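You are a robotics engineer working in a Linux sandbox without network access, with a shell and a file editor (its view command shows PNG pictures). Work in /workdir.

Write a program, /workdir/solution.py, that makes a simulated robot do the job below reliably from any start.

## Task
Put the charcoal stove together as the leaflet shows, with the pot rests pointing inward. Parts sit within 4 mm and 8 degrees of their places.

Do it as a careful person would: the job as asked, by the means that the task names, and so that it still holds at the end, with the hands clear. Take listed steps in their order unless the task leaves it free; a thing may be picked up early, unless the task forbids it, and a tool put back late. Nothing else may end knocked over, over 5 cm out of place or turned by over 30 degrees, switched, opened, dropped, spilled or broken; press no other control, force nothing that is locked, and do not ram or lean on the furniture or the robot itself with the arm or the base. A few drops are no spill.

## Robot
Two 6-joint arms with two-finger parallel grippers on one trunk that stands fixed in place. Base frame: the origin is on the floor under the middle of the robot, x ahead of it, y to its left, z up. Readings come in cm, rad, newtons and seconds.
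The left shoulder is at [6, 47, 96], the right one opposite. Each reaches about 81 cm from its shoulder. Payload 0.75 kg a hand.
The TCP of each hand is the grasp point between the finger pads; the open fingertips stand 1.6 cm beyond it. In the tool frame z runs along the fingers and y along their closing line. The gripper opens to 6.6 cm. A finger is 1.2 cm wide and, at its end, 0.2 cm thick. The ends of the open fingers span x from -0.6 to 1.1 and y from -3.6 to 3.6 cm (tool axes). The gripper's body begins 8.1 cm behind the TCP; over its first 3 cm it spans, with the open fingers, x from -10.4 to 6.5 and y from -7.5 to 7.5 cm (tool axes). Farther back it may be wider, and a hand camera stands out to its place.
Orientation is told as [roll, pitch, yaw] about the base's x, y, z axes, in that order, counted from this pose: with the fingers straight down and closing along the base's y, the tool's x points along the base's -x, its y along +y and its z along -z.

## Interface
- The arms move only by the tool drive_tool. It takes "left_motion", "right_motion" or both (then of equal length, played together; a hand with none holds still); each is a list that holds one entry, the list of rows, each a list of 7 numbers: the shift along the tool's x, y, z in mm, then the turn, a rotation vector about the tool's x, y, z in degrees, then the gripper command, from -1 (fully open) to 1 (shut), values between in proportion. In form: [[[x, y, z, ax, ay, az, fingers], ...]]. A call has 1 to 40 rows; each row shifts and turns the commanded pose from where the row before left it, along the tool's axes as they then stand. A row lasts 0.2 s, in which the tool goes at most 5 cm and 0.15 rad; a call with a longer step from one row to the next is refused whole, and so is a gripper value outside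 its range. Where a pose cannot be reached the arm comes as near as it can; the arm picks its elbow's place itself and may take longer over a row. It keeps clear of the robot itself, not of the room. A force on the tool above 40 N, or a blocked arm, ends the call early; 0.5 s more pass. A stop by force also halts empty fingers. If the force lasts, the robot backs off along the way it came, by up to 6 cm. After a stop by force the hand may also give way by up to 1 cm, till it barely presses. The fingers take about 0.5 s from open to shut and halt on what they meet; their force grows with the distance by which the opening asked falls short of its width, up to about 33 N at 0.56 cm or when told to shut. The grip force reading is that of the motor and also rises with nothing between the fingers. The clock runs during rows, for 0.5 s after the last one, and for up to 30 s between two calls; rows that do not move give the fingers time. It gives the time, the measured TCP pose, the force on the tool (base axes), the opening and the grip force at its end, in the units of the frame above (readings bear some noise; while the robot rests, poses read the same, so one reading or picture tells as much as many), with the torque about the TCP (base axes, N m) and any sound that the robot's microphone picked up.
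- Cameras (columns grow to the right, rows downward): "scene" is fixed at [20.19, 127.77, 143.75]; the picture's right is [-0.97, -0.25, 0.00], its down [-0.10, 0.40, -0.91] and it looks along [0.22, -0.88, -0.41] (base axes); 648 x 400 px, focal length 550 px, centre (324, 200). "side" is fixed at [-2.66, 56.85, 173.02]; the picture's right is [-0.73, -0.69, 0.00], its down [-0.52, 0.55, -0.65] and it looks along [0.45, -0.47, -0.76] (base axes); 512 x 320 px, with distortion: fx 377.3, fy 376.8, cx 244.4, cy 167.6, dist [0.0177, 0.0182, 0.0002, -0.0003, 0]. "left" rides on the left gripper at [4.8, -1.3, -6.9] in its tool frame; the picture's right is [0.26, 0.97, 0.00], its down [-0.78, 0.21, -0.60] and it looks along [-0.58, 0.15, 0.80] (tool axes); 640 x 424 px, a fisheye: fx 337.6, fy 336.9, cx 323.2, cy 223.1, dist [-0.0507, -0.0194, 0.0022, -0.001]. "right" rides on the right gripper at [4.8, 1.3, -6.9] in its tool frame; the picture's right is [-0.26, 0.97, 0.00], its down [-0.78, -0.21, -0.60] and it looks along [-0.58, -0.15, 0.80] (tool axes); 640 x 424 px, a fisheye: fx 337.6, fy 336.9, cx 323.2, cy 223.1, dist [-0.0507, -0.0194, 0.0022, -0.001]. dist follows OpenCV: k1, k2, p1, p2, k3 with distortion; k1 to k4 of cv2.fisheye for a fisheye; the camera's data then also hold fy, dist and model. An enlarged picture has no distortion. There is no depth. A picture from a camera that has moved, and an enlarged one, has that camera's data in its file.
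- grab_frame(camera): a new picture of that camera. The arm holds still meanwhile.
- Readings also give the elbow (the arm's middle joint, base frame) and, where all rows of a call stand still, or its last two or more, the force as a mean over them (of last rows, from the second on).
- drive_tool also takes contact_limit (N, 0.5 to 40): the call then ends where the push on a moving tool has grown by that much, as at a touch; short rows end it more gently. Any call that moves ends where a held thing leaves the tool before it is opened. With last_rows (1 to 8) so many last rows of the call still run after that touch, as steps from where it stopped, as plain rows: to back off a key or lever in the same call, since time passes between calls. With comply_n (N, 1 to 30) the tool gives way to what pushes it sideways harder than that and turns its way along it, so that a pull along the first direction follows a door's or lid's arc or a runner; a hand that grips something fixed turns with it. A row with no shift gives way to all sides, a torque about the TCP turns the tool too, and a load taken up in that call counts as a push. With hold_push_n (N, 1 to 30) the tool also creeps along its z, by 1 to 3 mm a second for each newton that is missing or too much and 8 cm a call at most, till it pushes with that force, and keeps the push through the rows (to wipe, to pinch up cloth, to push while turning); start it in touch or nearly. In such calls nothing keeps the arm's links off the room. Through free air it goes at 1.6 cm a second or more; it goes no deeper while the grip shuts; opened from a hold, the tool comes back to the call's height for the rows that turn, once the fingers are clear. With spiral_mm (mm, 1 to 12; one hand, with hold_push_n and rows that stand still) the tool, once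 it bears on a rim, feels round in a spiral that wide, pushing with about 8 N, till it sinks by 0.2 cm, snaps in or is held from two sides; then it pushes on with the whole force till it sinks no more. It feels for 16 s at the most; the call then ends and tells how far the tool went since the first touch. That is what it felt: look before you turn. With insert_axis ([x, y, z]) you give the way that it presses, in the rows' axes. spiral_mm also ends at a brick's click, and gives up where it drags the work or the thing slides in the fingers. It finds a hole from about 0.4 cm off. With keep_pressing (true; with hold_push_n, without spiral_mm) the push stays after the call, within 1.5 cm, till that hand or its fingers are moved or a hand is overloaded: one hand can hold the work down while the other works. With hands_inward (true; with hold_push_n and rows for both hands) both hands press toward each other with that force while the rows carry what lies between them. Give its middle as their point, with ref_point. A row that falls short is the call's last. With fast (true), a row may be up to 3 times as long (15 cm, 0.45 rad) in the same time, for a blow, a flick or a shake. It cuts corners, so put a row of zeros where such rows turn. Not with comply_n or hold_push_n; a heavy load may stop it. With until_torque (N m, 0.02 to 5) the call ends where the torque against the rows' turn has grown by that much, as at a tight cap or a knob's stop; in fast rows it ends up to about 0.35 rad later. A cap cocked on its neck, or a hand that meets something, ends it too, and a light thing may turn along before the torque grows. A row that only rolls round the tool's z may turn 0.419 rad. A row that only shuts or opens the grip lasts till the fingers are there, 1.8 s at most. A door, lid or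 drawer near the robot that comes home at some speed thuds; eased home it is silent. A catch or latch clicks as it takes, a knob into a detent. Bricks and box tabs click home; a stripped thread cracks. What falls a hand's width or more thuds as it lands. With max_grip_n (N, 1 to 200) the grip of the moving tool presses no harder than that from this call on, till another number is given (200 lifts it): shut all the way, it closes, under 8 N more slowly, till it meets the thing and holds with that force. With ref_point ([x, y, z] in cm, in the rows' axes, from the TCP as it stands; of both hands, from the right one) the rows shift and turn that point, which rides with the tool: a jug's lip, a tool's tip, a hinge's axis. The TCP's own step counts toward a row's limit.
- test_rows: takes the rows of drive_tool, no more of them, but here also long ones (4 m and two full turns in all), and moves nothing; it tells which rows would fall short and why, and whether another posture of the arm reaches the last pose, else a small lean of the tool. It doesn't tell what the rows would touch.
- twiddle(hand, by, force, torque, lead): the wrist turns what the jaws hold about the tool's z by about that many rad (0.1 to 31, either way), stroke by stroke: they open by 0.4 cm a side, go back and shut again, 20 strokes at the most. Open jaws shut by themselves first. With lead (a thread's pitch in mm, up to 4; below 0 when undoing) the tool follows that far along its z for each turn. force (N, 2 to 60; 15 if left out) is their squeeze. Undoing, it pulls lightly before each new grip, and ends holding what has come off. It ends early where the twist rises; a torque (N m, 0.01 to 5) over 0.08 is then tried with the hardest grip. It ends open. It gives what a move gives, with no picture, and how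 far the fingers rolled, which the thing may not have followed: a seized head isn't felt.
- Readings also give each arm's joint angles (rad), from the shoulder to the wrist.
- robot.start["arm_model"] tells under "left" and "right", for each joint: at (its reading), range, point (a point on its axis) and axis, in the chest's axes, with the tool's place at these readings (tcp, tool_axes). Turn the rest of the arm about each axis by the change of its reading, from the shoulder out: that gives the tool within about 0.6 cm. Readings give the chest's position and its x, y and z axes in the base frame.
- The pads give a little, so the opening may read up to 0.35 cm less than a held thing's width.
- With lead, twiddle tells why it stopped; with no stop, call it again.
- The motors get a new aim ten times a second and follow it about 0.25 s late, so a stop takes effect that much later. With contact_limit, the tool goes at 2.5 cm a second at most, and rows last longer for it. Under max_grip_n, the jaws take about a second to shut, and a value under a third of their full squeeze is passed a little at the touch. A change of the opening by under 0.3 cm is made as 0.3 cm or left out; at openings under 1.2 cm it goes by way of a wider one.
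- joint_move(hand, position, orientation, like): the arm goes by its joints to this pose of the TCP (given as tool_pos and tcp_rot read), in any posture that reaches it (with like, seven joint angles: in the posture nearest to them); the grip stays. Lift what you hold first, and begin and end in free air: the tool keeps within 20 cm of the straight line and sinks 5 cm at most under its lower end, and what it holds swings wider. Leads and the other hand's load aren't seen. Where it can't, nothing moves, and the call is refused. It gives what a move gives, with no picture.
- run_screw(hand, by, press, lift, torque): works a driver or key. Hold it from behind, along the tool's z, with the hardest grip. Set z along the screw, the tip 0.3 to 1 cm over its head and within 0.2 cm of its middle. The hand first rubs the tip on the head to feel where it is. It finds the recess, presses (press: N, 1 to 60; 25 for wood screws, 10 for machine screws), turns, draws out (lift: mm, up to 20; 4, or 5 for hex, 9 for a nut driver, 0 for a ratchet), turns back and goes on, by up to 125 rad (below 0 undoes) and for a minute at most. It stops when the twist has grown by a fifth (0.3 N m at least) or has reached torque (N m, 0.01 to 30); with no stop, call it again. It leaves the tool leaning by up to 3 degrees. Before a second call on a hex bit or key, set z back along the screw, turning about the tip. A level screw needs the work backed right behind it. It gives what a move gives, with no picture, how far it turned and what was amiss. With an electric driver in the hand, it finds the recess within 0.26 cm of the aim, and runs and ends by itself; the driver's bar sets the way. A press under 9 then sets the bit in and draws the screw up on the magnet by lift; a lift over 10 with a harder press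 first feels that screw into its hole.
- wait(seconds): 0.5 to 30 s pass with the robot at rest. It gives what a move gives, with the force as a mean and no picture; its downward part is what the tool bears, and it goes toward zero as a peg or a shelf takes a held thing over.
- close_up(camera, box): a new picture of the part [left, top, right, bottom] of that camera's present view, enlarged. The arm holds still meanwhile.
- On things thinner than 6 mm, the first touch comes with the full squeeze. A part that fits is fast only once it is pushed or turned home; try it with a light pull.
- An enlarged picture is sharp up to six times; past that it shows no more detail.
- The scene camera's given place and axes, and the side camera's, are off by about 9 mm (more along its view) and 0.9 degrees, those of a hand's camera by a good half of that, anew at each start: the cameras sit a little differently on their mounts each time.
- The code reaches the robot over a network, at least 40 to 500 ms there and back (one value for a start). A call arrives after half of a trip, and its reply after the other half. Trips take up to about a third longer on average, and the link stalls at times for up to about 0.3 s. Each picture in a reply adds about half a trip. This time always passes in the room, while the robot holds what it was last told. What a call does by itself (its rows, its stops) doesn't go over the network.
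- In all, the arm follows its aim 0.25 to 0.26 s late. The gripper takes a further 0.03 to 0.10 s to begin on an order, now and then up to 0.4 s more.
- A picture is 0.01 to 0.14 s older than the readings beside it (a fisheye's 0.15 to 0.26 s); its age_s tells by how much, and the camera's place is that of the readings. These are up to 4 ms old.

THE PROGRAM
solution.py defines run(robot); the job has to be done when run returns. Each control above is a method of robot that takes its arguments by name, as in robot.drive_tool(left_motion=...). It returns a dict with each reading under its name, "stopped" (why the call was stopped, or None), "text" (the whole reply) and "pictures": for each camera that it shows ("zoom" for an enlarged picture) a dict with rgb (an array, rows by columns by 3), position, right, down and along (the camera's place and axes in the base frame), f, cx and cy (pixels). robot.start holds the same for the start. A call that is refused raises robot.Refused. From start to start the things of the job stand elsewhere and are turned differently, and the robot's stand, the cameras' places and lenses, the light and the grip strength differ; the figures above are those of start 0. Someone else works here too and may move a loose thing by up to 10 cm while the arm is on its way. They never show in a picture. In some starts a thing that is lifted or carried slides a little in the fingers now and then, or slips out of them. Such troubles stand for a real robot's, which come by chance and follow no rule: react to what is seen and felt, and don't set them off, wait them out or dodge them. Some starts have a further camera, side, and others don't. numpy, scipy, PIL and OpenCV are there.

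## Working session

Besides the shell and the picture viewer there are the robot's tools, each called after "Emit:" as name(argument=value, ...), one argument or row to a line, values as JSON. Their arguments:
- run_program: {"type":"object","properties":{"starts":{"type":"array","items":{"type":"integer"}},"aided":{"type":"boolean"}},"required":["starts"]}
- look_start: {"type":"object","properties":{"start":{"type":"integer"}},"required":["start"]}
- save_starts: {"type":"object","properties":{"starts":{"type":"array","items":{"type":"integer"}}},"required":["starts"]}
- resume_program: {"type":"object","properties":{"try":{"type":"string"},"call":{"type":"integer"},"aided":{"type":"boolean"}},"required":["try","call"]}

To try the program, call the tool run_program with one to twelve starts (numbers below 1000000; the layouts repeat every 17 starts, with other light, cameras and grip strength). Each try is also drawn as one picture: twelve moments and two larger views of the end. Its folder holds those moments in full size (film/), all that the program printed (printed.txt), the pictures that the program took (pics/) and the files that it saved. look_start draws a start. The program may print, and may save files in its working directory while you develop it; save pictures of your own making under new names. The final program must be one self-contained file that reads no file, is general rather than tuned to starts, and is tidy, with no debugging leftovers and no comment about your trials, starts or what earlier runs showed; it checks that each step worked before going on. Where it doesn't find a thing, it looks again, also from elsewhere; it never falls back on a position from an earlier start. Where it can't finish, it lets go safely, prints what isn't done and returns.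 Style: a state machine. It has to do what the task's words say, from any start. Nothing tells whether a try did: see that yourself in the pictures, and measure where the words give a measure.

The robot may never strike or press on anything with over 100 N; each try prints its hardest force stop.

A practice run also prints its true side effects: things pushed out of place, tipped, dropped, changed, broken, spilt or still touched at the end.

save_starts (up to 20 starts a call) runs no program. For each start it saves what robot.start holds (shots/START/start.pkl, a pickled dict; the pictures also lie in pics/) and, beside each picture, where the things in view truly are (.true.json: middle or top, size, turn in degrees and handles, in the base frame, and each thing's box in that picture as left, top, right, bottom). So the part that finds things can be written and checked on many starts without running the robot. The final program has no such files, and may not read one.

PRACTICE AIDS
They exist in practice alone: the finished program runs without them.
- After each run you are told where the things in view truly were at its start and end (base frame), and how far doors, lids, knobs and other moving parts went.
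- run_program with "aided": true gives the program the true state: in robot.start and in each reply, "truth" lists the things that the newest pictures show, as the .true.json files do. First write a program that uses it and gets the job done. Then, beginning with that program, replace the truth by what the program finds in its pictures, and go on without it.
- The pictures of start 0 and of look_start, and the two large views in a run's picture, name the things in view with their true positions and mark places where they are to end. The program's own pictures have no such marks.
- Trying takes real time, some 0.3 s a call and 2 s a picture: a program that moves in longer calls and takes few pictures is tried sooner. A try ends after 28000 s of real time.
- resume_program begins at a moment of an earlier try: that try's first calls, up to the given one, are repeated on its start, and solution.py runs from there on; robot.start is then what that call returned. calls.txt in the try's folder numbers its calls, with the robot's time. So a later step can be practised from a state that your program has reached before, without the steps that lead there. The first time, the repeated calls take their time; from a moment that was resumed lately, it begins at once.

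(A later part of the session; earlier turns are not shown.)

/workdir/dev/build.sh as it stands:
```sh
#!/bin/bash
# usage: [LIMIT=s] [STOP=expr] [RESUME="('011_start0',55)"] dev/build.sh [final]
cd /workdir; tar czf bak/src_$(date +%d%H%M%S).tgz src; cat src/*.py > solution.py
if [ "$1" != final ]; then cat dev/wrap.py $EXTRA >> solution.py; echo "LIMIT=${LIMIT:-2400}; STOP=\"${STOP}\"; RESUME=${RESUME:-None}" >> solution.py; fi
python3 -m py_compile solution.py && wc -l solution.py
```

Emit:
resume_program(
  try="054_start4",
  call=266,
)

```text
start 4: the program ran to its end; ended at 1326 s after 376 calls; force stops 0; side effects: none; picture: runs/055_start4/film.png
truly, at the start (base frame, cm): ash pan middle [38.6, -22.0, 75.2], turned -105.0 degrees; air shutter middle [37.0, -35.0, 78.9], turned -90.0 degrees; cast grate middle [35.0, 22.4, 75.2], turned 177.0 degrees; clay lining middle [60.6, 22.7, 77.8], turned -67.0 degrees; clay lining middle [55.0, 39.2, 77.8], turned 134.0 degrees; clay lining middle [35.0, 39.8, 77.8], turned -20.0 degrees; pot rest middle [53.4, -24.0, 78.5], turned 0.0 degrees; pot rest middle [53.4, -30.0, 78.5], turned 0.0 degrees; pot rest middle [53.4, -36.0, 78.5], turned 0.0 degrees; stove body middle [53.5, 0.0, 81.3], turned -90.0 degrees
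truly, at the end (base frame, cm): ash pan middle [29.5, -5.6, 77.4], turned -54.0 degrees; air shutter middle [25.4, -8.5, 79.9], turned 126.0 degrees; cast grate middle [35.6, -1.2, 83.2], turned -54.0 degrees; clay lining middle [30.4, -5.2, 86.4], turned -144.0 degrees; clay lining middle [35.0, 5.1, 86.4], turned 96.0 degrees; clay lining middle [41.7, -4.0, 86.4], turned -24.0 degrees; pot rest middle [36.4, -9.8, 88.7], turned -84.0 degrees; pot rest middle [27.7, 2.2, 88.7], turned 156.0 degrees; pot rest middle [42.5, 3.7, 88.7], turned 36.0 degrees
Trouble: the lining isn't where it was
The stove is put together.
```

```bash
cd /workdir && r=$(ls -d runs/*_start4 | tail -1); grep -E "STATE (pick|shove|centre)|HUNT|TROUBLE|REVIEW|!!|CRASH|END" $r/log.txt | cut -c1-150; cat dev/ends.py; tail -3 dev/ends.txt
```

```text
266 0s STATE pick (334 real 7 cpu) lining left to body [ 3.  6. 13.] cost 2.8 at [55.2 39.4 77.8] tilt 21 [ 9.5 -0.4  7.7]
269 567s TROUBLE the lining isn't where it was
301 646s HUNT lining [55. 39. 77.] 18 6.1[0.88 0.85]@[52.9 43.2 76. ]/71 5.4[0.86 0.86]@[55.  30.8 75.8]/70
305 660s HUNT lining [53. 43. 76.] 6 6.1[0.88 0.85 0.86 0.84]@[52.9 43.2 76. ]/71
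335 748s HUNT lining [61. 23. 77.] 18 5.7[0.91 0.81]@[55.  30.8 76. ]/71 1.3[0.31 0.25]@[49.4 26.6 80.7]/133
339 761s HUNT lining [55. 31. 76.] 6 5.9[0.9  0.81 0.85 0.87]@[55.  30.8 76. ]/71
339 761s STATE pick (509 real 62 cpu) lining left to BENCH [38. 57.  2.] cost 37.3 at [53.  43.2 76. ] tilt 48 [4.4 6.9 4.1]
359 820s STATE pick (552 real 68 cpu) lining left to BENCH [50. 57.  4.] cost 17.0 at [38.6 56.9 76.1] tilt 52 [6.5 6.8 7.3]
379 868s STATE pick (588 real 70 cpu) lining left to body [ 3.  6. 13.] cost 2.9 at [50.5 57.1 77.7] tilt 21 [ 9.5 -0.4  7.7]
412 922s STATE pick (643 real 74 cpu) lining left to BENCH [52. 39.  4.] cost 20.6 at [55.  30.8 76. ] tilt 48 [ 4.8 -6.9  4.8]
431 962s STATE pick (675 real 77 cpu) lining left to body [-7.  0. 13.] cost 5.0 at [52.2 39.  77.8] tilt 25 [ 9.  -2.9  7.7]
476 1034s STATE pick (753 real 82 cpu) lining left to body [ 3. -6. 13.] cost 8.4 at [35.3 39.8 77.8] tilt 62 [8.2 4.6 7.5]
513 1104s STATE pick (817 real 86 cpu) pot rest right to body [-4. -8. 15.] cost 0.4 at [ 53.7 -24.4  78.4] tilt 3 [-1.  0.  7.]
548 1160s STATE pick (872 real 88 cpu) pot rest right to body [-4.  8. 15.] cost 2.5 at [ 53.6 -30.4  78.3] tilt 13 [-1.2  0.   6.9]
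594 1233s STATE pick (946 real 92 cpu) pot rest right to body [ 9.  0. 15.] cost 5.8 at [ 53.5 -36.3  78.2] tilt 23 [-3.1  0.   6.8]
640 1314s REVIEW lining 2 [0.19 0.03 0.05|0.1 -0.3 0.4]
640 1314s REVIEW lining 0 [-0.17 -0.13 0.03|-0.3 0.3 -0.2]
640 1314s REVIEW lining 1 [-0.07 0.12 0.10|0.3 -0.1 0.1]
640 1314s REVIEW grate 0 [0.08 -0.04 -0.10|-0.4 -0.1 -0.2]
640 1314s REVIEW ash pan 0 [-0.03 -0.05 0.00|-0.2 0.2 -0.2]
640 1314s REVIEW shutter 0 [0.03 0.14 0.09|-0.5 -0.1 -0.3]
640 1314s REVIEW pot rest 0 [-0.10 0.01 -0.11|-0.2 -1.6 -0.2]
640 1314s REVIEW pot rest 1 [-0.02 -0.27 -0.19|-1.7 -1.3 -2.3]
640 1314s REVIEW pot rest 2 [-0.11 -0.00 -0.00|0.1 -2.3 -0.2]
642 1326s END (1030 real 96 cpu)
"""seat errors (mm, deg) from the true end places: start, then x y yaw of pan, shutter, grate, 3 linings, 3 rests"""
import numpy as np,sys
u=lambda a:np.array([np.cos(np.radians(a)),np.sin(np.radians(a))])
w=lambda a,p:(a+p/2)%p-p/2
for l in open('/workdir/dev/ends.txt'):
    s,*v=l.split()
    if int(s)<int(sys.argv[1]): continue
    v=np.array(v,float).reshape(9,3);c=v[6:,:2].mean(0);r=v[:,:2]-c;ang=np.degrees(np.arctan2(r[:,1],r[:,0]))
    a=ang[6]+w(np.r_[ang[6:],v[6:,2]]-ang[6],120).mean();out=[]
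    for k,R in enumerate([7.4,12.53,0,6.57,6.57,6.57,8.65,8.65,8.65]):
        b=ang[k]-w(ang[k]-a-60*(k<6),120)
        out.append('%.1f/%.0f'%(10*np.linalg.norm(r[k]-R*u(b)),abs(w(v[k,2]-a,30))))
    print(s,'pan',out[0],'shut',out[1],'grate',out[2],'lin',*out[3:6],'rests',*out[6:])
117 38.1 -10.4 -63 33.7 -12.7 -63 44.9 -7.1 116 39.2 -10.1 -154 45.3 -0.7 87 50.3 -10.7 -33 44.4 -15.7 -94 37.7 -2.4 146 52.6 -3.4 26
118 33.5 -10.1 -72 28.6 -11.7 -72 40.5 -7.8 -72 45.2 -12.1 -42 34.4 -9.7 -163 41.7 -1.3 79 38.7 -16.1 -102 34.1 -2.0 138 48.6 -5.0 18
119 33.3 -8.1 -55 29.2 -11.0 126 39.3 -3.6 126 38.5 2.6 95 34.1 -7.5 -145 45.2 -6.3 -23 31.4 -0.2 156 40.1 -12.2 -84 46.2 1.4 36
```

```bash
cd /workdir && dev/build.sh final && awk 'length>120' solution.py; diff bak/final_048.py solution.py | grep '^[<>]' | cut -c1-125; python3 -m pyflakes solution.py 2>&1 | head -5; grep -nE "open\(|pickle|truth|LOG" solution.py; cp solution.py bak/final_056.py
```

```text
2563 solution.py
> BARS = Kind("grate's bars", GREY, box(1.9, 5, (0, 0.65)),
>             grasps=pinches((0, 0, 0.3), X, Z, 3.8, 0.25, range(-20, 21, 10)))
> OVER = shift(z=0.65) @ turn("y", 180)  # turns the grate over onto itself, but for its lug
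<         kind = thing.kind
<         poses = [self.body.pose @ seat @ T for seat in kind.seats for T in (shift(), kind.way[-1])]
>         kind, spins = thing.kind, turn("z", np.arange(0, 180, 5))
>         offsets = [*spins, *spins @ OVER] if kind is GRATE else [shift(), kind.way[-1]]
>         poses = [self.body.pose @ seat @ T for seat in kind.seats for T in offsets]
<         return [T for T in poses if all(norm(apply(T, kind.middle) - other.middle) > 1 for other in self.known(thing))]
>         taken = [other.middle for other in self.known(thing, self.body)]
>         return [T for T in poses if all(norm(apply(T, kind.middle) - middle) > 1 for middle in taken)]
> 
>     def sunk(self, kind, T):
>         """Whether a thing at this pose would stick in the bench."""
>         return apply(T, kind.points)[:, 2].min() < self.bench.pose[2, 3] - 1
<         return 4 * (colour.mean(1) + (self.edges[layer_of(run[..., ::-1] * (1, -1)), row, column] * length).mean(1))
>         edges = (self.edges[layer_of(run[..., ::-1] * (1, -1)), row, column] * length).mean(1)
>         return 4 * (colour.mean(1) + edges * self.telling(poses))
> 
>     def telling(self, poses):
>         """How much the edges count at poses before the camera: edge-on, the grate looks like any straight line."""
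>         return np.minimum(1, 2 * abs(dot(poses[..., :3, 2], unit(poses[..., :3, 3])))) if self.kind is GRATE else 1
>     def merit(self, match):
>         return match.worth * min(1, match.length / (45 * self.kind.radius)) * (0.8 + 0.2 * self.telling(match.pose))
> 
<         self.kind, self.sights, self.point, self.reach = thing.kind, sights, point, reach
>         self.world, self.kind, self.sights, self.point, self.reach = world, thing.kind, sights, point, reach
<         """What the pictures tell of poses, less how far out they are; a flat thing seldom lands on its back."""
<         capsized = (poses[:, 2, 2] < 0) & (len(self.kind.lies) == 1)
>         """What the pictures tell of poses, less how far out they are; the pan seldom lands on its back."""
>         capsized = (poses[:, 2, 2] < 0) & (self.kind is PAN)
<         return np.array([match.worth * min(1, match.length / (45 * self.kind.radius)) for match in matches]), T
>         return np.array([sight.merit(match) for sight, match in zip(self.sights, matches)]), T
> 
>     def likelier_side(self, T):
>         """The grate at a pose, or turned over there, as the pictures have it."""
>         return max(T, T @ OVER, key=lambda side: self.judge(side)[0].mean() - self.world.sunk(GRATE, side))
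> MEETING = shift(34, 0, 100)  # where one hand takes a thing over from the other
<     """Which hand takes a thing how, and by which way, given in the frame base, it puts it down."""
>     """Which hand takes a thing how, and by which way, given in the frame base, it puts it down or hands it onward."""
>     onward: "Plan" = None
> 
> 
> def cheapest(plans):
>     return min((plan for plan in plans if np.isfinite(plan.cost)), key=lambda plan: plan.cost, default=None)
<         return min(filter(None, best), key=lambda plan: plan.cost, default=None)
>         return cheapest(filter(None, best))
>     def handover(self, grate, avoid):
>         """A plan for one hand to hold the capsized grate out by its bars, so that the other gets it by the lug."""
>         world, plans = self.world, []
>         obstacles, way_up = placed(world.known(grate)), np.array([[self.way_out(grate), grate.pose]])
>         places, _, place_costs = self.bench_places(grate, [])
>         for giver, taker in itertools.permutations(world.hands):
>             meetings = MEETING @ turn("x", -90 * giver.arm.sign) @ turn("z", np.arange(0, 360, 15))[:, None]
>             ups, gives = (self.effort(giver, ways, BARS.grasps, BARS.widths, obstacles) for ways in (way_up, meetings))
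>             downs, takes = (self.effort(taker, ways, GRATE.grasps, GRATE.widths, obstacles)
>                             for ways in (way_down(places[:60]), meetings))
>             downs += place_costs[:60, None]
>             gives += ups + repeat_cost(BARS.grasps, avoid)
>             takes += downs.min(0) + GRATE.weakness + repeat_cost(GRATE.grasps, avoid)
>             costs = gives.min(1) + takes.min(1)
>             meeting = costs.argmin()
>             bars, lug = gives[meeting].argmin(), takes[meeting].argmin()
>             onward = Plan(0, grate, taker, GRATE.grasps[lug], GRATE.widths[lug], world.bench,
>                           way_down(inv(world.bench.pose) @ places[downs[:, lug].argmin()]))
>             plans.append(Plan(costs.min(), grate, giver, BARS.grasps[bars], BARS.widths[bars], world.bench,
>                               inv(world.bench.pose) @ meetings[meeting], onward))
>         return cheapest(plans)
> 
<         return min((plan for plan in plans if np.isfinite(plan.cost)), key=lambda plan: plan.cost, default=None)
>         return cheapest(plans)
<                 worth, merits, T = Hunt(self.world, thing, sights, middle, 6).finds()[0]
>                 hunt = Hunt(self.world, thing, sights, middle, 6)
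>                 worth, merits, T = hunt.finds()[0]
<                     self.world.regain(thing, T)
>                     self.world.regain(thing, hunt.likelier_side(T) if thing.kind is GRATE else T)
<         """Shuts the fingers on a thing, which centres and squares it between them."""
<         self.grip([hand], width)
>         """Shuts the fingers on a thing, which centres and squares it between them.
> 
>         Where they meet nothing on a fallen grate, its lug is on the other side, if there is room for it.
>         """
>         try:
>             self.grip([hand], width)
>         except Trouble:
>             if (thing.kind is GRATE and thing.strayed and hand.arm.opening < EMPTY
>                     and not self.world.sunk(GRATE, thing.pose @ OVER)):
>                 thing.put(thing.parent, thing.local @ OVER, thing.leeway())
>             raise
>         if self.plan is None and awkward.kind is GRATE and tilt_of(awkward.pose) > 90:
>             self.plan = self.planner.handover(awkward, self.tried_grasps)
>         if self.plan is None and awkward.setbacks < 2:
>             awkward.setbacks += 1
>             awkward.lost = awkward.doubtful = True
>             return self.check
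<         return self.put
>         return self.hand_over if self.plan.onward else self.put
> 
>     def hand_over(self):
>         """Holds the thing out, and the other hand takes it from its far side."""
>         thing, giver, taker = self.plan.thing, self.plan.hand, self.plan.onward.hand
>         self.travel(giver, giver.joints(self.plan.base.pose @ self.plan.way[0] @ inv(thing.local)))
>         self.watch(giver, thing, self.plan.base)
>         self.plan = self.plan.onward
>         self.reach_for(taker, thing, self.plan.grasp, self.plan.width)
>         self.take(taker, thing, self.plan.grasp, self.plan.width)
>         self.way_back, taker.arm.load = self.plan, thing.kind.weight
>         self.let_go([giver])
>         self.watch(taker, thing, self.plan.base)
>         return self.choose
<             self.trouble.thing.doubtful = True
>             self.trouble.thing.doubtful = self.trouble.thing.parent not in world.hands
python3.13: No module named pyflakes
```

Emit:
run_program(
  starts=[120,121,122,123,124,125,126,127,128,129,130,131],
)

```text
start 120: the program ran to its end; ended at 639 s after 475 calls; force stops 0; side effects: none; picture: runs/056_start120/film.png
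truly, at the start (base frame, cm): ash pan middle [34.6, -10.6, 75.2], turned 177.0 degrees; air shutter middle [37.0, -35.0, 78.9], turned -90.0 degrees; cast grate middle [32.5, 16.7, 75.2], turned -100.0 degrees; clay lining middle [51.5, 22.4, 77.8], turned -96.0 degrees; clay lining middle [55.2, 42.3, 77.8], turned -18.0 degrees; clay lining middle [36.7, 50.3, 77.8], turned -50.0 degrees; pot rest middle [53.4, -24.0, 78.5], turned 0.0 degrees; pot rest middle [53.4, -30.0, 78.5], turned 0.0 degrees; pot rest middle [53.4, -36.0, 78.5], turned 0.0 degrees; stove body middle [53.5, 0.0, 81.3], turned -90.0 degrees; stove leaflet middle [80.3, -29.5, 87.3], turned -91.0 degrees
truly, at the end (base frame, cm): ash pan middle [29.4, -8.2, 77.4], turned -55.0 degrees; air shutter middle [25.4, -11.3, 79.9], turned 125.0 degrees; cast grate middle [35.5, -4.1, 83.2], turned -55.0 degrees; clay lining middle [34.9, 2.3, 86.4], turned 95.0 degrees; clay lining middle [30.3, -7.8, 86.4], turned -145.0 degrees; clay lining middle [41.5, -6.7, 86.4], turned -25.0 degrees; pot rest middle [27.7, -0.4, 88.7], turned 155.0 degrees; pot rest middle [36.3, -12.6, 88.7], turned -85.0 degrees; pot rest middle [42.6, 0.8, 88.7], turned 35.0 degrees
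The stove is put together.

start 121: the program ran to its end; ended at 944 s after 516 calls; force stops 0; side effects: none; picture: runs/056_start121/film.png
truly, at the start (base frame, cm): ash pan middle [36.8, -26.6, 75.2], turned -77.0 degrees; air shutter middle [42.0, -40.0, 78.9], turned -90.0 degrees; cast grate middle [38.2, 13.1, 75.2], turned -49.0 degrees; clay lining middle [64.2, 14.3, 77.8], turned -88.0 degrees; clay lining middle [61.5, 34.3, 77.8], turned 72.0 degrees; clay lining middle [37.8, 36.0, 77.8], turned -1.0 degrees; pot rest middle [58.4, -29.0, 78.5], turned 0.0 degrees; pot rest middle [58.4, -35.0, 78.5], turned 0.0 degrees; pot rest middle [58.4, -41.0, 78.5], turned 0.0 degrees; stove body middle [58.5, -5.0, 81.3], turned -90.0 degrees
truly, at the end (base frame, cm): ash pan middle [34.7, -2.5, 77.4], turned -135.0 degrees; air shutter middle [31.1, 1.0, 79.9], turned -135.0 degrees; cast grate middle [39.8, -7.9, 83.2], turned 45.0 degrees; clay lining middle [38.2, -14.2, 86.4], turned -103.0 degrees; clay lining middle [35.2, -3.1, 86.4], turned 135.0 degrees; clay lining middle [46.1, -6.1, 86.4], turned 15.0 degrees; pot rest middle [31.5, -10.1, 88.7], turned -165.0 degrees; pot rest middle [45.8, -14.0, 88.7], turned -45.0 degrees; pot rest middle [42.0, 0.4, 88.7], turned 75.0 degrees
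Trouble: stopped in row 6 (left hand): the held thing left the tool; the commanded pose is now the measured one
Trouble: stopped in row 6 (left hand): the held thing left the tool; the commanded pose is now the measured one
The stove is put together.

start 122: the program ran to its end; ended at 735 s after 473 calls; force stops 0; side effects: none; picture: runs/056_start122/film.png
truly, at the start (base frame, cm): ash pan middle [38.6, -24.8, 75.2], turned -88.0 degrees; air shutter middle [37.0, -40.0, 78.9], turned -90.0 degrees; cast grate middle [31.4, 0.7, 75.2], turned -154.0 degrees; clay lining middle [61.6, 21.3, 77.8], turned -65.0 degrees; clay lining middle [46.4, 32.2, 77.8], turned -176.0 degrees; clay lining middle [32.3, 27.2, 77.8], turned -33.0 degrees; pot rest middle [53.4, -29.0, 78.5], turned 0.0 degrees; pot rest middle [53.4, -35.0, 78.5], turned 0.0 degrees; pot rest middle [53.4, -41.0, 78.5], turned 0.0 degrees; stove body middle [53.5, -5.0, 81.3], turned -90.0 degrees; stove leaflet middle [78.7, -37.1, 87.3], turned -90.0 degrees
truly, at the end (base frame, cm): ash pan middle [29.3, -1.2, 77.4], turned -126.0 degrees; air shutter middle [25.1, 1.7, 79.9], turned -126.0 degrees; cast grate middle [35.3, -5.7, 83.2], turned -126.0 degrees; clay lining middle [34.4, -12.0, 86.4], turned -97.0 degrees; clay lining middle [29.9, -2.0, 86.4], turned 143.0 degrees; clay lining middle [41.1, -3.1, 86.4], turned 24.0 degrees; pot rest middle [42.2, -10.7, 88.7], turned -36.0 degrees; pot rest middle [27.3, -9.2, 88.7], turned -156.0 degrees; pot rest middle [36.1, 2.9, 88.7], turned 84.0 degrees
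The stove is put together.

start 123: the program ran to its end; ended at 640 s after 452 calls; force stops 0; side effects: none; picture: runs/056_start123/film.png
truly, at the start (base frame, cm): ash pan middle [38.6, -22.0, 75.2], turned -105.0 degrees; air shutter middle [37.0, -35.0, 78.9], turned -90.0 degrees; cast grate middle [35.0, 22.4, 75.2], turned 177.0 degrees; clay lining middle [60.6, 22.7, 77.8], turned -67.0 degrees; clay lining middle [55.0, 39.3, 77.8], turned 134.0 degrees; clay lining middle [35.0, 39.8, 77.8], turned -20.0 degrees; pot rest middle [53.4, -24.0, 78.5], turned 0.0 degrees; pot rest middle [53.4, -30.0, 78.5], turned 0.0 degrees; pot rest middle [53.4, -36.0, 78.5], turned 0.0 degrees; stove body middle [53.5, 0.0, 81.3], turned -90.0 degrees
truly, at the end (base frame, cm): ash pan middle [29.3, 0.0, 77.4], turned -126.0 degrees; air shutter middle [25.4, 3.1, 79.9], turned 54.0 degrees; cast grate middle [35.4, -4.0, 83.2], turned 54.0 degrees; clay lining middle [34.9, -10.5, 86.4], turned -97.0 degrees; clay lining middle [30.1, -0.5, 86.4], turned 143.0 degrees; clay lining middle [41.2, -1.6, 86.4], turned 25.0 degrees; pot rest middle [27.5, -7.7, 88.7], turned -156.0 degrees; pot rest middle [42.3, -9.2, 88.7], turned -36.0 degrees; pot rest middle [36.3, 4.4, 88.7], turned 84.0 degrees
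The stove is put together.

start 124: the program ran to its end; ended at 730 s after 494 calls; force stops 0; side effects: none; picture: runs/056_start124/film.png
truly, at the start (base frame, cm): ash pan middle [39.7, -24.9, 75.2], turned -91.0 degrees; air shutter middle [37.0, -40.0, 78.9], turned -90.0 degrees; cast grate middle [32.1, -3.9, 75.2], turned -2.0 degrees; clay lining middle [45.1, 21.3, 77.8], turned 85.0 degrees; clay lining middle [55.3, 36.1, 77.8], turned 169.0 degrees; clay lining middle [37.9, 37.6, 77.8], turned 43.0 degrees; pot rest middle [53.4, -29.0, 78.5], turned 0.0 degrees; pot rest middle [53.4, -35.0, 78.5], turned 0.0 degrees; pot rest middle [53.4, -41.0, 78.5], turned 0.0 degrees; stove body middle [53.5, -5.0, 81.3], turned -90.0 degrees
truly, at the end (base frame, cm): ash pan middle [31.4, 3.8, 77.4], turned -144.0 degrees; air shutter middle [28.3, 7.8, 79.9], turned -144.0 degrees; cast grate middle [35.7, -2.2, 83.2], turned 36.0 degrees; clay lining middle [31.9, 3.1, 86.4], turned 125.0 degrees; clay lining middle [42.0, -1.5, 86.4], turned 6.0 degrees; clay lining middle [33.1, -8.2, 86.4], turned -114.0 degrees; pot rest middle [40.8, -9.2, 88.7], turned -54.0 degrees; pot rest middle [27.1, -3.2, 88.7], turned -174.0 degrees; pot rest middle [39.1, 5.6, 88.7], turned 66.0 degrees
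The stove is put together.

start 125: the program ran to its end; ended at 883 s after 527 calls; force stops 0; side effects: none; picture: runs/056_start125/film.png
truly, at the start (base frame, cm): ash pan middle [37.6, -17.0, 75.2], turned -73.0 degrees; air shutter middle [37.0, -30.0, 78.9], turned -90.0 degrees; cast grate middle [31.2, 3.9, 75.2], turned 137.0 degrees; clay lining middle [56.3, 30.9, 77.8], turned -86.0 degrees; clay lining middle [57.3, 47.9, 77.8], turned 34.0 degrees; clay lining middle [35.1, 38.8, 77.8], turned -167.0 degrees; pot rest middle [53.4, -19.0, 78.5], turned 0.0 degrees; pot rest middle [53.4, -25.0, 78.5], turned 0.0 degrees; pot rest middle [53.4, -31.0, 78.5], turned 0.0 degrees; stove body middle [53.5, 5.0, 81.3], turned -90.0 degrees
truly, at the end (base frame, cm): ash pan middle [29.6, -8.0, 77.4], turned -53.0 degrees; air shutter middle [25.3, -10.9, 79.9], turned 127.0 degrees; cast grate middle [35.4, -3.6, 83.2], turned 126.0 degrees; clay lining middle [29.9, -7.2, 86.4], turned -145.0 degrees; clay lining middle [41.3, -6.0, 86.4], turned -23.0 degrees; clay lining middle [34.6, 2.9, 86.4], turned 98.0 degrees; pot rest middle [36.4, -12.0, 88.7], turned -83.0 degrees; pot rest middle [27.5, 0.0, 88.7], turned 157.0 degrees; pot rest middle [42.3, 1.7, 88.7], turned 37.0 degrees
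Trouble: the grate isn't where it was
Trouble: stopped in row 12 (right hand): the held thing left the tool; the commanded pose is now the measured one
The stove is put together.

start 126: the program ran to its end; ended at 871 s after 568 calls; force stops 0; side effects: none; picture: runs/056_start126/film.png
truly, at the start (base frame, cm): ash pan middle [33.5, -21.0, 75.2], turned -79.0 degrees; air shutter middle [37.0, -35.0, 78.9], turned -90.0 degrees; cast grate middle [32.8, 7.2, 75.2], turned -97.0 degrees; clay lining middle [52.4, 21.3, 77.8], turned -103.0 degrees; clay lining middle [49.9, 46.1, 77.8], turned 138.0 degrees; clay lining middle [31.0, 26.1, 77.8], turned -4.0 degrees; pot rest middle [53.4, -24.0, 78.5], turned 0.0 degrees; pot rest middle [53.4, -30.0, 78.5], turned 0.0 degrees; pot rest middle [53.4, -36.0, 78.5], turned 0.0 degrees; stove body middle [53.5, 0.0, 81.3], turned -90.0 degrees
truly, at the end (base frame, cm): ash pan middle [29.3, -8.0, 77.4], turned -54.0 degrees; air shutter middle [25.2, -11.1, 79.9], turned -54.0 degrees; cast grate middle [35.4, -3.9, 83.2], turned 127.0 degrees; clay lining middle [30.1, -7.6, 86.4], turned -145.0 degrees; clay lining middle [34.8, 2.7, 86.4], turned 94.0 degrees; clay lining middle [41.2, -6.4, 86.4], turned -23.0 degrees; pot rest middle [27.5, -0.4, 88.7], turned 156.0 degrees; pot rest middle [36.3, -12.4, 88.7], turned -84.0 degrees; pot rest middle [42.4, 1.2, 88.7], turned 36.0 degrees
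Trouble: the ash pan isn't where it was
Trouble: the grate isn't where it was
Trouble: the grate isn't where it was
Trouble: stopped in row 6 (left hand): the held thing left the tool; the commanded pose is now the measured one
The stove is put together.

start 127: the program ran to its end; ended at 925 s after 528 calls; force stops 0; side effects: none; picture: runs/056_start127/film.png
truly, at the start (base frame, cm): ash pan middle [63.6, -27.6, 75.2], turned -4.0 degrees; air shutter middle [37.0, -35.0, 78.9], turned -90.0 degrees; cast grate middle [30.2, 4.9, 75.2], turned 84.0 degrees; clay lining middle [67.1, 21.6, 77.8], turned -110.0 degrees; clay lining middle [62.9, 38.2, 77.8], turned -65.0 degrees; clay lining middle [35.7, 30.6, 77.8], turned 90.0 degrees; pot rest middle [53.4, -24.0, 78.5], turned 0.0 degrees; pot rest middle [53.4, -30.0, 78.5], turned 0.0 degrees; pot rest middle [53.4, -36.0, 78.5], turned 0.0 degrees; stove body middle [53.5, 0.0, 81.3], turned -90.0 degrees
truly, at the end (base frame, cm): ash pan middle [30.7, -2.6, 77.4], turned -136.0 degrees; air shutter middle [27.3, 1.1, 79.9], turned 45.0 degrees; cast grate middle [36.0, -7.8, 83.2], turned -135.0 degrees; clay lining middle [42.2, -6.3, 86.4], turned 16.0 degrees; clay lining middle [34.4, -14.0, 86.4], turned -107.0 degrees; clay lining middle [31.4, -3.0, 86.4], turned 132.0 degrees; pot rest middle [27.6, -10.0, 88.7], turned -165.0 degrees; pot rest middle [41.9, -13.9, 88.7], turned -45.0 degrees; pot rest middle [38.2, 0.5, 88.7], turned 75.0 degrees
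Trouble: the lining isn't where it was
The stove is put together.

start 128: the program ran to its end; ended at 827 s after 511 calls; force stops 0; side effects: none; picture: runs/056_start128/film.png
truly, at the start (base frame, cm): ash pan middle [32.2, -14.2, 75.2], turned 178.0 degrees; air shutter middle [37.0, -35.0, 78.9], turned -90.0 degrees; cast grate middle [33.7, 22.1, 75.2], turned -81.0 degrees; clay lining middle [59.7, 24.5, 77.8], turned 103.0 degrees; clay lining middle [62.4, 38.6, 77.8], turned -96.0 degrees; clay lining middle [36.4, 46.2, 77.8], turned 158.0 degrees; pot rest middle [53.4, -24.0, 78.5], turned 0.0 degrees; pot rest middle [53.4, -30.0, 78.5], turned 0.0 degrees; pot rest middle [53.4, -36.0, 78.5], turned 0.0 degrees; stove body middle [53.5, 0.0, 81.3], turned -90.0 degrees
truly, at the end (base frame, cm): ash pan middle [29.9, -7.0, 77.4], turned -55.0 degrees; air shutter middle [25.9, -10.1, 79.9], turned 125.0 degrees; cast grate middle [36.1, -2.9, 83.2], turned 125.0 degrees; clay lining middle [42.1, -5.6, 86.4], turned -25.0 degrees; clay lining middle [30.8, -6.6, 86.4], turned -143.0 degrees; clay lining middle [35.7, 3.6, 86.4], turned 94.0 degrees; pot rest middle [43.1, 2.0, 88.7], turned 35.0 degrees; pot rest middle [36.9, -11.5, 88.7], turned -85.0 degrees; pot rest middle [28.3, 0.7, 88.7], turned 155.0 degrees
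The stove is put together.

start 129: the program ran to its end; ended at 714 s after 533 calls; force stops 0; side effects: none; picture: runs/056_start129/film.png
truly, at the start (base frame, cm): ash pan middle [34.0, -16.4, 75.2], turned -85.0 degrees; air shutter middle [37.0, -30.0, 78.9], turned -90.0 degrees; cast grate middle [30.5, 3.5, 75.2], turned -98.0 degrees; clay lining middle [60.5, 32.2, 77.8], turned -68.0 degrees; clay lining middle [45.6, 50.6, 77.8], turned 87.0 degrees; clay lining middle [38.9, 35.1, 77.8], turned -5.0 degrees; pot rest middle [53.4, -19.0, 78.5], turned 0.0 degrees; pot rest middle [53.4, -25.0, 78.5], turned 0.0 degrees; pot rest middle [53.4, -31.0, 78.5], turned 0.0 degrees; stove body middle [53.5, 5.0, 81.3], turned -90.0 degrees
truly, at the end (base frame, cm): ash pan middle [30.6, -3.5, 77.4], turned -136.0 degrees; air shutter middle [27.2, 0.2, 79.9], turned 44.0 degrees; cast grate middle [35.8, -8.6, 83.2], turned -136.0 degrees; clay lining middle [34.0, -14.9, 86.4], turned -107.0 degrees; clay lining middle [31.3, -3.9, 86.4], turned 132.0 degrees; clay lining middle [42.1, -6.9, 86.4], turned 16.0 degrees; pot rest middle [27.5, -10.8, 88.7], turned -166.0 degrees; pot rest middle [41.8, -14.8, 88.7], turned -46.0 degrees; pot rest middle [38.1, -0.4, 88.7], turned 74.0 degrees
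Trouble: the ash pan isn't where it was
The stove is put together.

start 130: the program ran to its end; ended at 627 s after 449 calls; force stops 0; side effects: none; picture: runs/056_start130/film.png
truly, at the start (base frame, cm): ash pan middle [39.6, -6.5, 75.2], turned -2.0 degrees; air shutter middle [42.0, -30.0, 78.9], turned -90.0 degrees; cast grate middle [35.9, 24.9, 75.2], turned -76.0 degrees; clay lining middle [63.1, 27.7, 77.8], turned 94.0 degrees; clay lining middle [53.3, 49.2, 77.8], turned -8.0 degrees; clay lining middle [34.8, 47.3, 77.8], turned 160.0 degrees; pot rest middle [58.4, -19.0, 78.5], turned 0.0 degrees; pot rest middle [58.4, -25.0, 78.5], turned 0.0 degrees; pot rest middle [58.4, -31.0, 78.5], turned 0.0 degrees; stove body middle [58.5, 5.0, 81.3], turned -90.0 degrees
truly, at the end (base frame, cm): ash pan middle [33.6, -1.1, 77.4], turned -135.0 degrees; air shutter middle [30.2, 2.5, 79.9], turned -135.0 degrees; cast grate middle [39.1, -6.1, 83.2], turned 45.0 degrees; clay lining middle [45.1, -4.6, 86.4], turned 16.0 degrees; clay lining middle [37.4, -12.6, 86.4], turned -103.0 degrees; clay lining middle [34.2, -1.7, 86.4], turned 137.0 degrees; pot rest middle [45.1, -12.2, 88.7], turned -45.0 degrees; pot rest middle [30.7, -8.5, 88.7], turned -165.0 degrees; pot rest middle [41.2, 2.1, 88.7], turned 75.0 degrees
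The stove is put together.

start 131: the program ran to its end; ended at 920 s after 508 calls; force stops 0; side effects: none; picture: runs/056_start131/film.png
truly, at the start (base frame, cm): ash pan middle [32.6, -12.7, 75.2], turned 169.0 degrees; air shutter middle [37.0, -35.0, 78.9], turned -90.0 degrees; cast grate middle [32.3, 20.8, 75.2], turned 4.0 degrees; clay lining middle [55.1, 19.1, 77.8], turned -90.0 degrees; clay lining middle [65.3, 37.5, 77.8], turned 71.0 degrees; clay lining middle [44.9, 44.7, 77.8], turned -93.0 degrees; pot rest middle [53.4, -24.0, 78.5], turned 0.0 degrees; pot rest middle [53.4, -30.0, 78.5], turned 0.0 degrees; pot rest middle [53.4, -36.0, 78.5], turned 0.0 degrees; stove body middle [53.5, 0.0, 81.3], turned -90.0 degrees
truly, at the end (base frame, cm): ash pan middle [30.7, -1.9, 77.4], turned -135.0 degrees; air shutter middle [27.3, 1.9, 79.9], turned -135.0 degrees; cast grate middle [36.0, -7.0, 83.2], turned -136.0 degrees; clay lining middle [34.4, -13.3, 86.4], turned -104.0 degrees; clay lining middle [42.3, -5.5, 86.4], turned 14.0 degrees; clay lining middle [31.5, -2.3, 86.4], turned 133.0 degrees; pot rest middle [42.1, -13.1, 88.7], turned -45.0 degrees; pot rest middle [27.7, -9.2, 88.7], turned -165.0 degrees; pot rest middle [38.2, 1.3, 88.7], turned 75.0 degrees
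Trouble: stopped in row 6 (left hand): the held thing left the tool; the commanded pose is now the measured one
Trouble: stopped in row 8 (left hand): the held thing left the tool; the commanded pose is now the measured one
The stove is put together.
```

```bash
cd /workdir && cat >> dev/ends.txt <<'E'
120 29.4 -8.2 -55 25.4 -11.3 125 35.5 -4.1 -55 34.9 2.3 95 30.3 -7.8 -145 41.5 -6.7 -25 27.7 -0.4 155 36.3 -12.6 -85 42.6 0.8 35
121 34.7 -2.5 -135 31.1 1.0 -135 39.8 -7.9 45 38.2 -14.2 -103 35.2 -3.1 135 46.1 -6.1 15 31.5 -10.1 -165 45.8 -14.0 -45 42.0 0.4 75
122 29.3 -1.2 -126 25.1 1.7 -126 35.3 -5.7 -126 34.4 -12.0 -97 29.9 -2.0 143 41.1 -3.1 24 42.2 -10.7 -36 27.3 -9.2 -156 36.1 2.9 84
123 29.3 0.0 -126 25.4 3.1 54 35.4 -4.0 54 34.9 -10.5 -97 30.1 -0.5 143 41.2 -1.6 25 27.5 -7.7 -156 42.3 -9.2 -36 36.3 4.4 84
124 31.4 3.8 -144 28.3 7.8 -144 35.7 -2.2 36 31.9 3.1 125 42.0 -1.5 6 33.1 -8.2 -114 40.8 -9.2 -54 27.1 -3.2 -174 39.1 5.6 66
125 29.6 -8.0 -53 25.3 -10.9 127 35.4 -3.6 126 29.9 -7.2 -145 41.3 -6.0 -23 34.6 2.9 98 36.4 -12.0 -83 27.5 0.0 157 42.3 1.7 37
126 29.3 -8.0 -54 25.2 -11.1 -54 35.4 -3.9 127 30.1 -7.6 -145 34.8 2.7 94 41.2 -6.4 -23 27.5 -0.4 156 36.3 -12.4 -84 42.4 1.2 36
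127 30.7 -2.6 -136 27.3 1.1 45 36.0 -7.8 -135 42.2 -6.3 16 34.4 -14.0 -107 31.4 -3.0 132 27.6 -10.0 -165 41.9 -13.9 -45 38.2 0.5 75
128 29.9 -7.0 -55 25.9 -10.1 125 36.1 -2.9 125 42.1 -5.6 -25 30.8 -6.6 -143 35.7 3.6 94 43.1 2.0 35 36.9 -11.5 -85 28.3 0.7 155
129 30.6 -3.5 -136 27.2 0.2 44 35.8 -8.6 -136 34.0 -14.9 -107 31.3 -3.9 132 42.1 -6.9 16 27.5 -10.8 -166 41.8 -14.8 -46 38.1 -0.4 74
130 33.6 -1.1 -135 30.2 2.5 -135 39.1 -6.1 45 45.1 -4.6 16 37.4 -12.6 -103 34.2 -1.7 137 45.1 -12.2 -45 30.7 -8.5 -165 41.2 2.1 75
131 30.7 -1.9 -135 27.3 1.9 -135 36.0 -7.0 -136 34.4 -13.3 -104 42.3 -5.5 14 31.5 -2.3 133 42.1 -13.1 -45 27.7 -9.2 -165 38.2 1.3 75
E
dev/py ends.py 120; cmp solution.py bak/final_056.py && echo same
```

```text
120 pan 1.2/0 shut 1.5/0 grate 0.5/0 lin 1.9/0 1.6/0 1.5/0 rests 0.0/0 0.9/0 0.9/0
121 pan 2.3/0 shut 1.8/0 grate 0.3/0 lin 1.5/2 1.6/0 1.1/0 rests 1.0/0 0.8/0 0.5/0
122 pan 1.5/0 shut 0.5/0 grate 1.1/0 lin 2.3/1 1.9/1 1.5/0 rests 0.4/0 0.1/0 0.4/0
123 pan 2.0/0 shut 2.0/0 grate 1.7/0 lin 3.0/1 2.0/1 2.0/1 rests 0.4/0 0.8/0 0.5/0
124 pan 1.4/0 shut 0.6/0 grate 0.7/0 lin 1.3/1 2.1/0 1.2/0 rests 0.5/0 0.3/0 0.8/0
125 pan 1.8/0 shut 0.8/0 grate 1.7/1 lin 2.9/2 1.4/0 1.9/1 rests 0.3/0 0.6/0 0.6/0
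126 pan 2.5/0 shut 1.5/0 grate 0.3/1 lin 1.3/1 1.0/2 2.4/1 rests 0.5/0 0.7/0 0.2/0
127 pan 0.5/1 shut 2.3/0 grate 1.0/0 lin 1.9/1 2.6/2 1.9/3 rests 0.6/0 1.0/0 0.6/0
128 pan 2.4/0 shut 0.6/0 grate 0.3/0 lin 1.1/0 1.3/2 1.8/1 rests 0.9/0 0.6/0 0.5/0
129 pan 1.4/0 shut 1.8/0 grate 0.7/0 lin 0.9/1 1.0/2 1.7/2 rests 0.9/0 0.7/0 0.8/0
130 pan 1.9/0 shut 1.6/0 grate 1.4/0 lin 2.7/1 0.9/2 1.9/2 rests 1.0/0 0.6/0 0.6/0
131 pan 1.5/0 shut 1.6/0 grate 0.0/1 lin 1.1/1 2.1/1 1.6/2 rests 0.2/0 0.7/0 0.7/0
same
```

View /workdir/runs/056_start131/film.png

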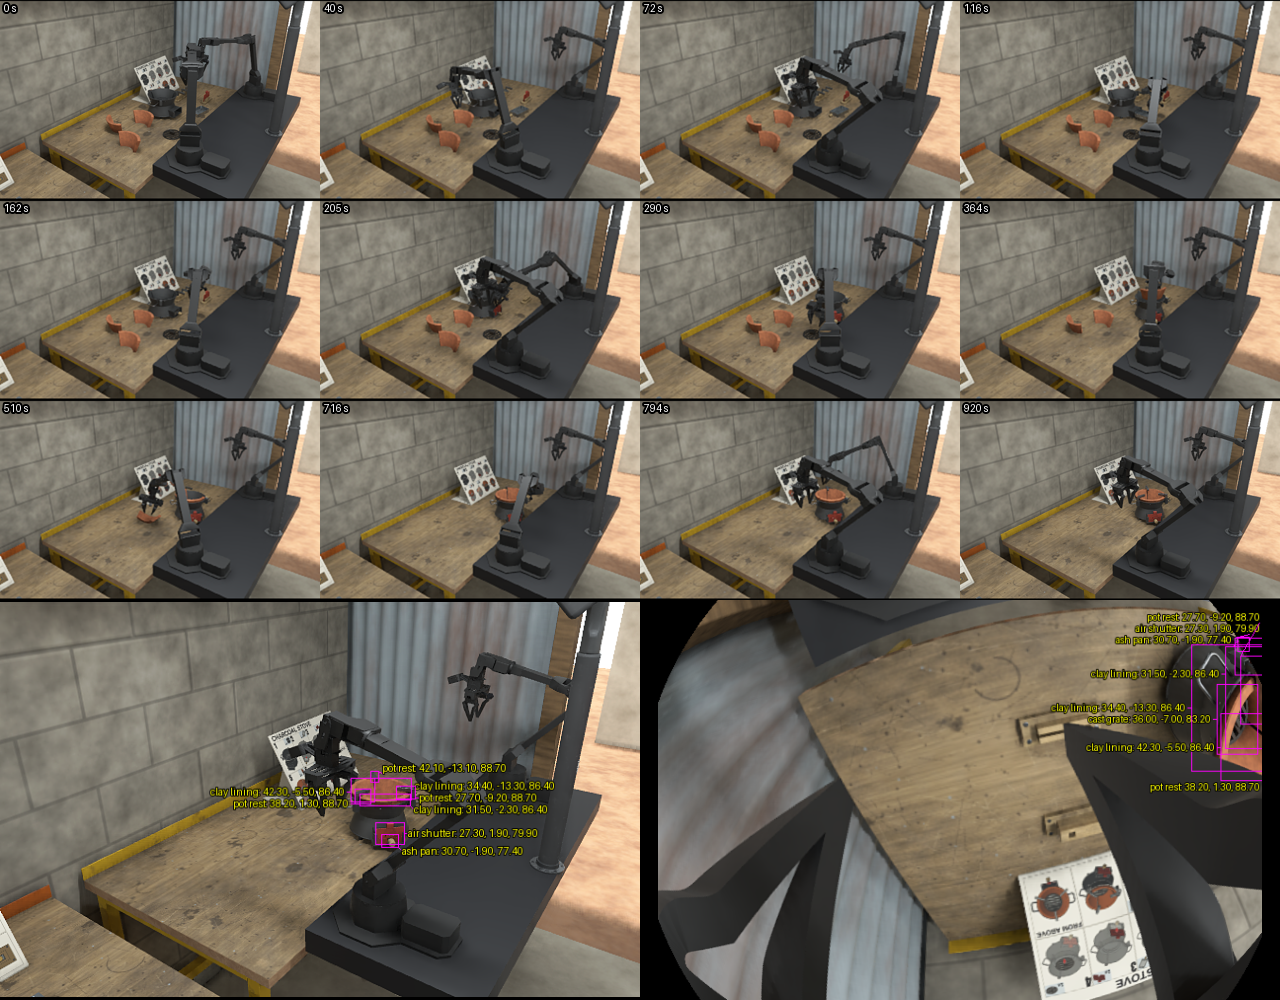

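```bash
cd /workdir && cmp solution.py bak/final_056.py && echo identical && wc -l solution.py && python3 -m py_compile solution.py && echo compiles && grep -nE "open\(|pickle|truth|imwrite|\.save\(|np\.load|TODO|DEBUG" solution.py | head; ls runs | tail -15
```

```text
identical
2563 solution.py
compiles
054_start6
054_start8
055_start4
056_start120
056_start121
056_start122
056_start123
056_start124
056_start125
056_start126
056_start127
056_start128
056_start129
056_start130
056_start131
```

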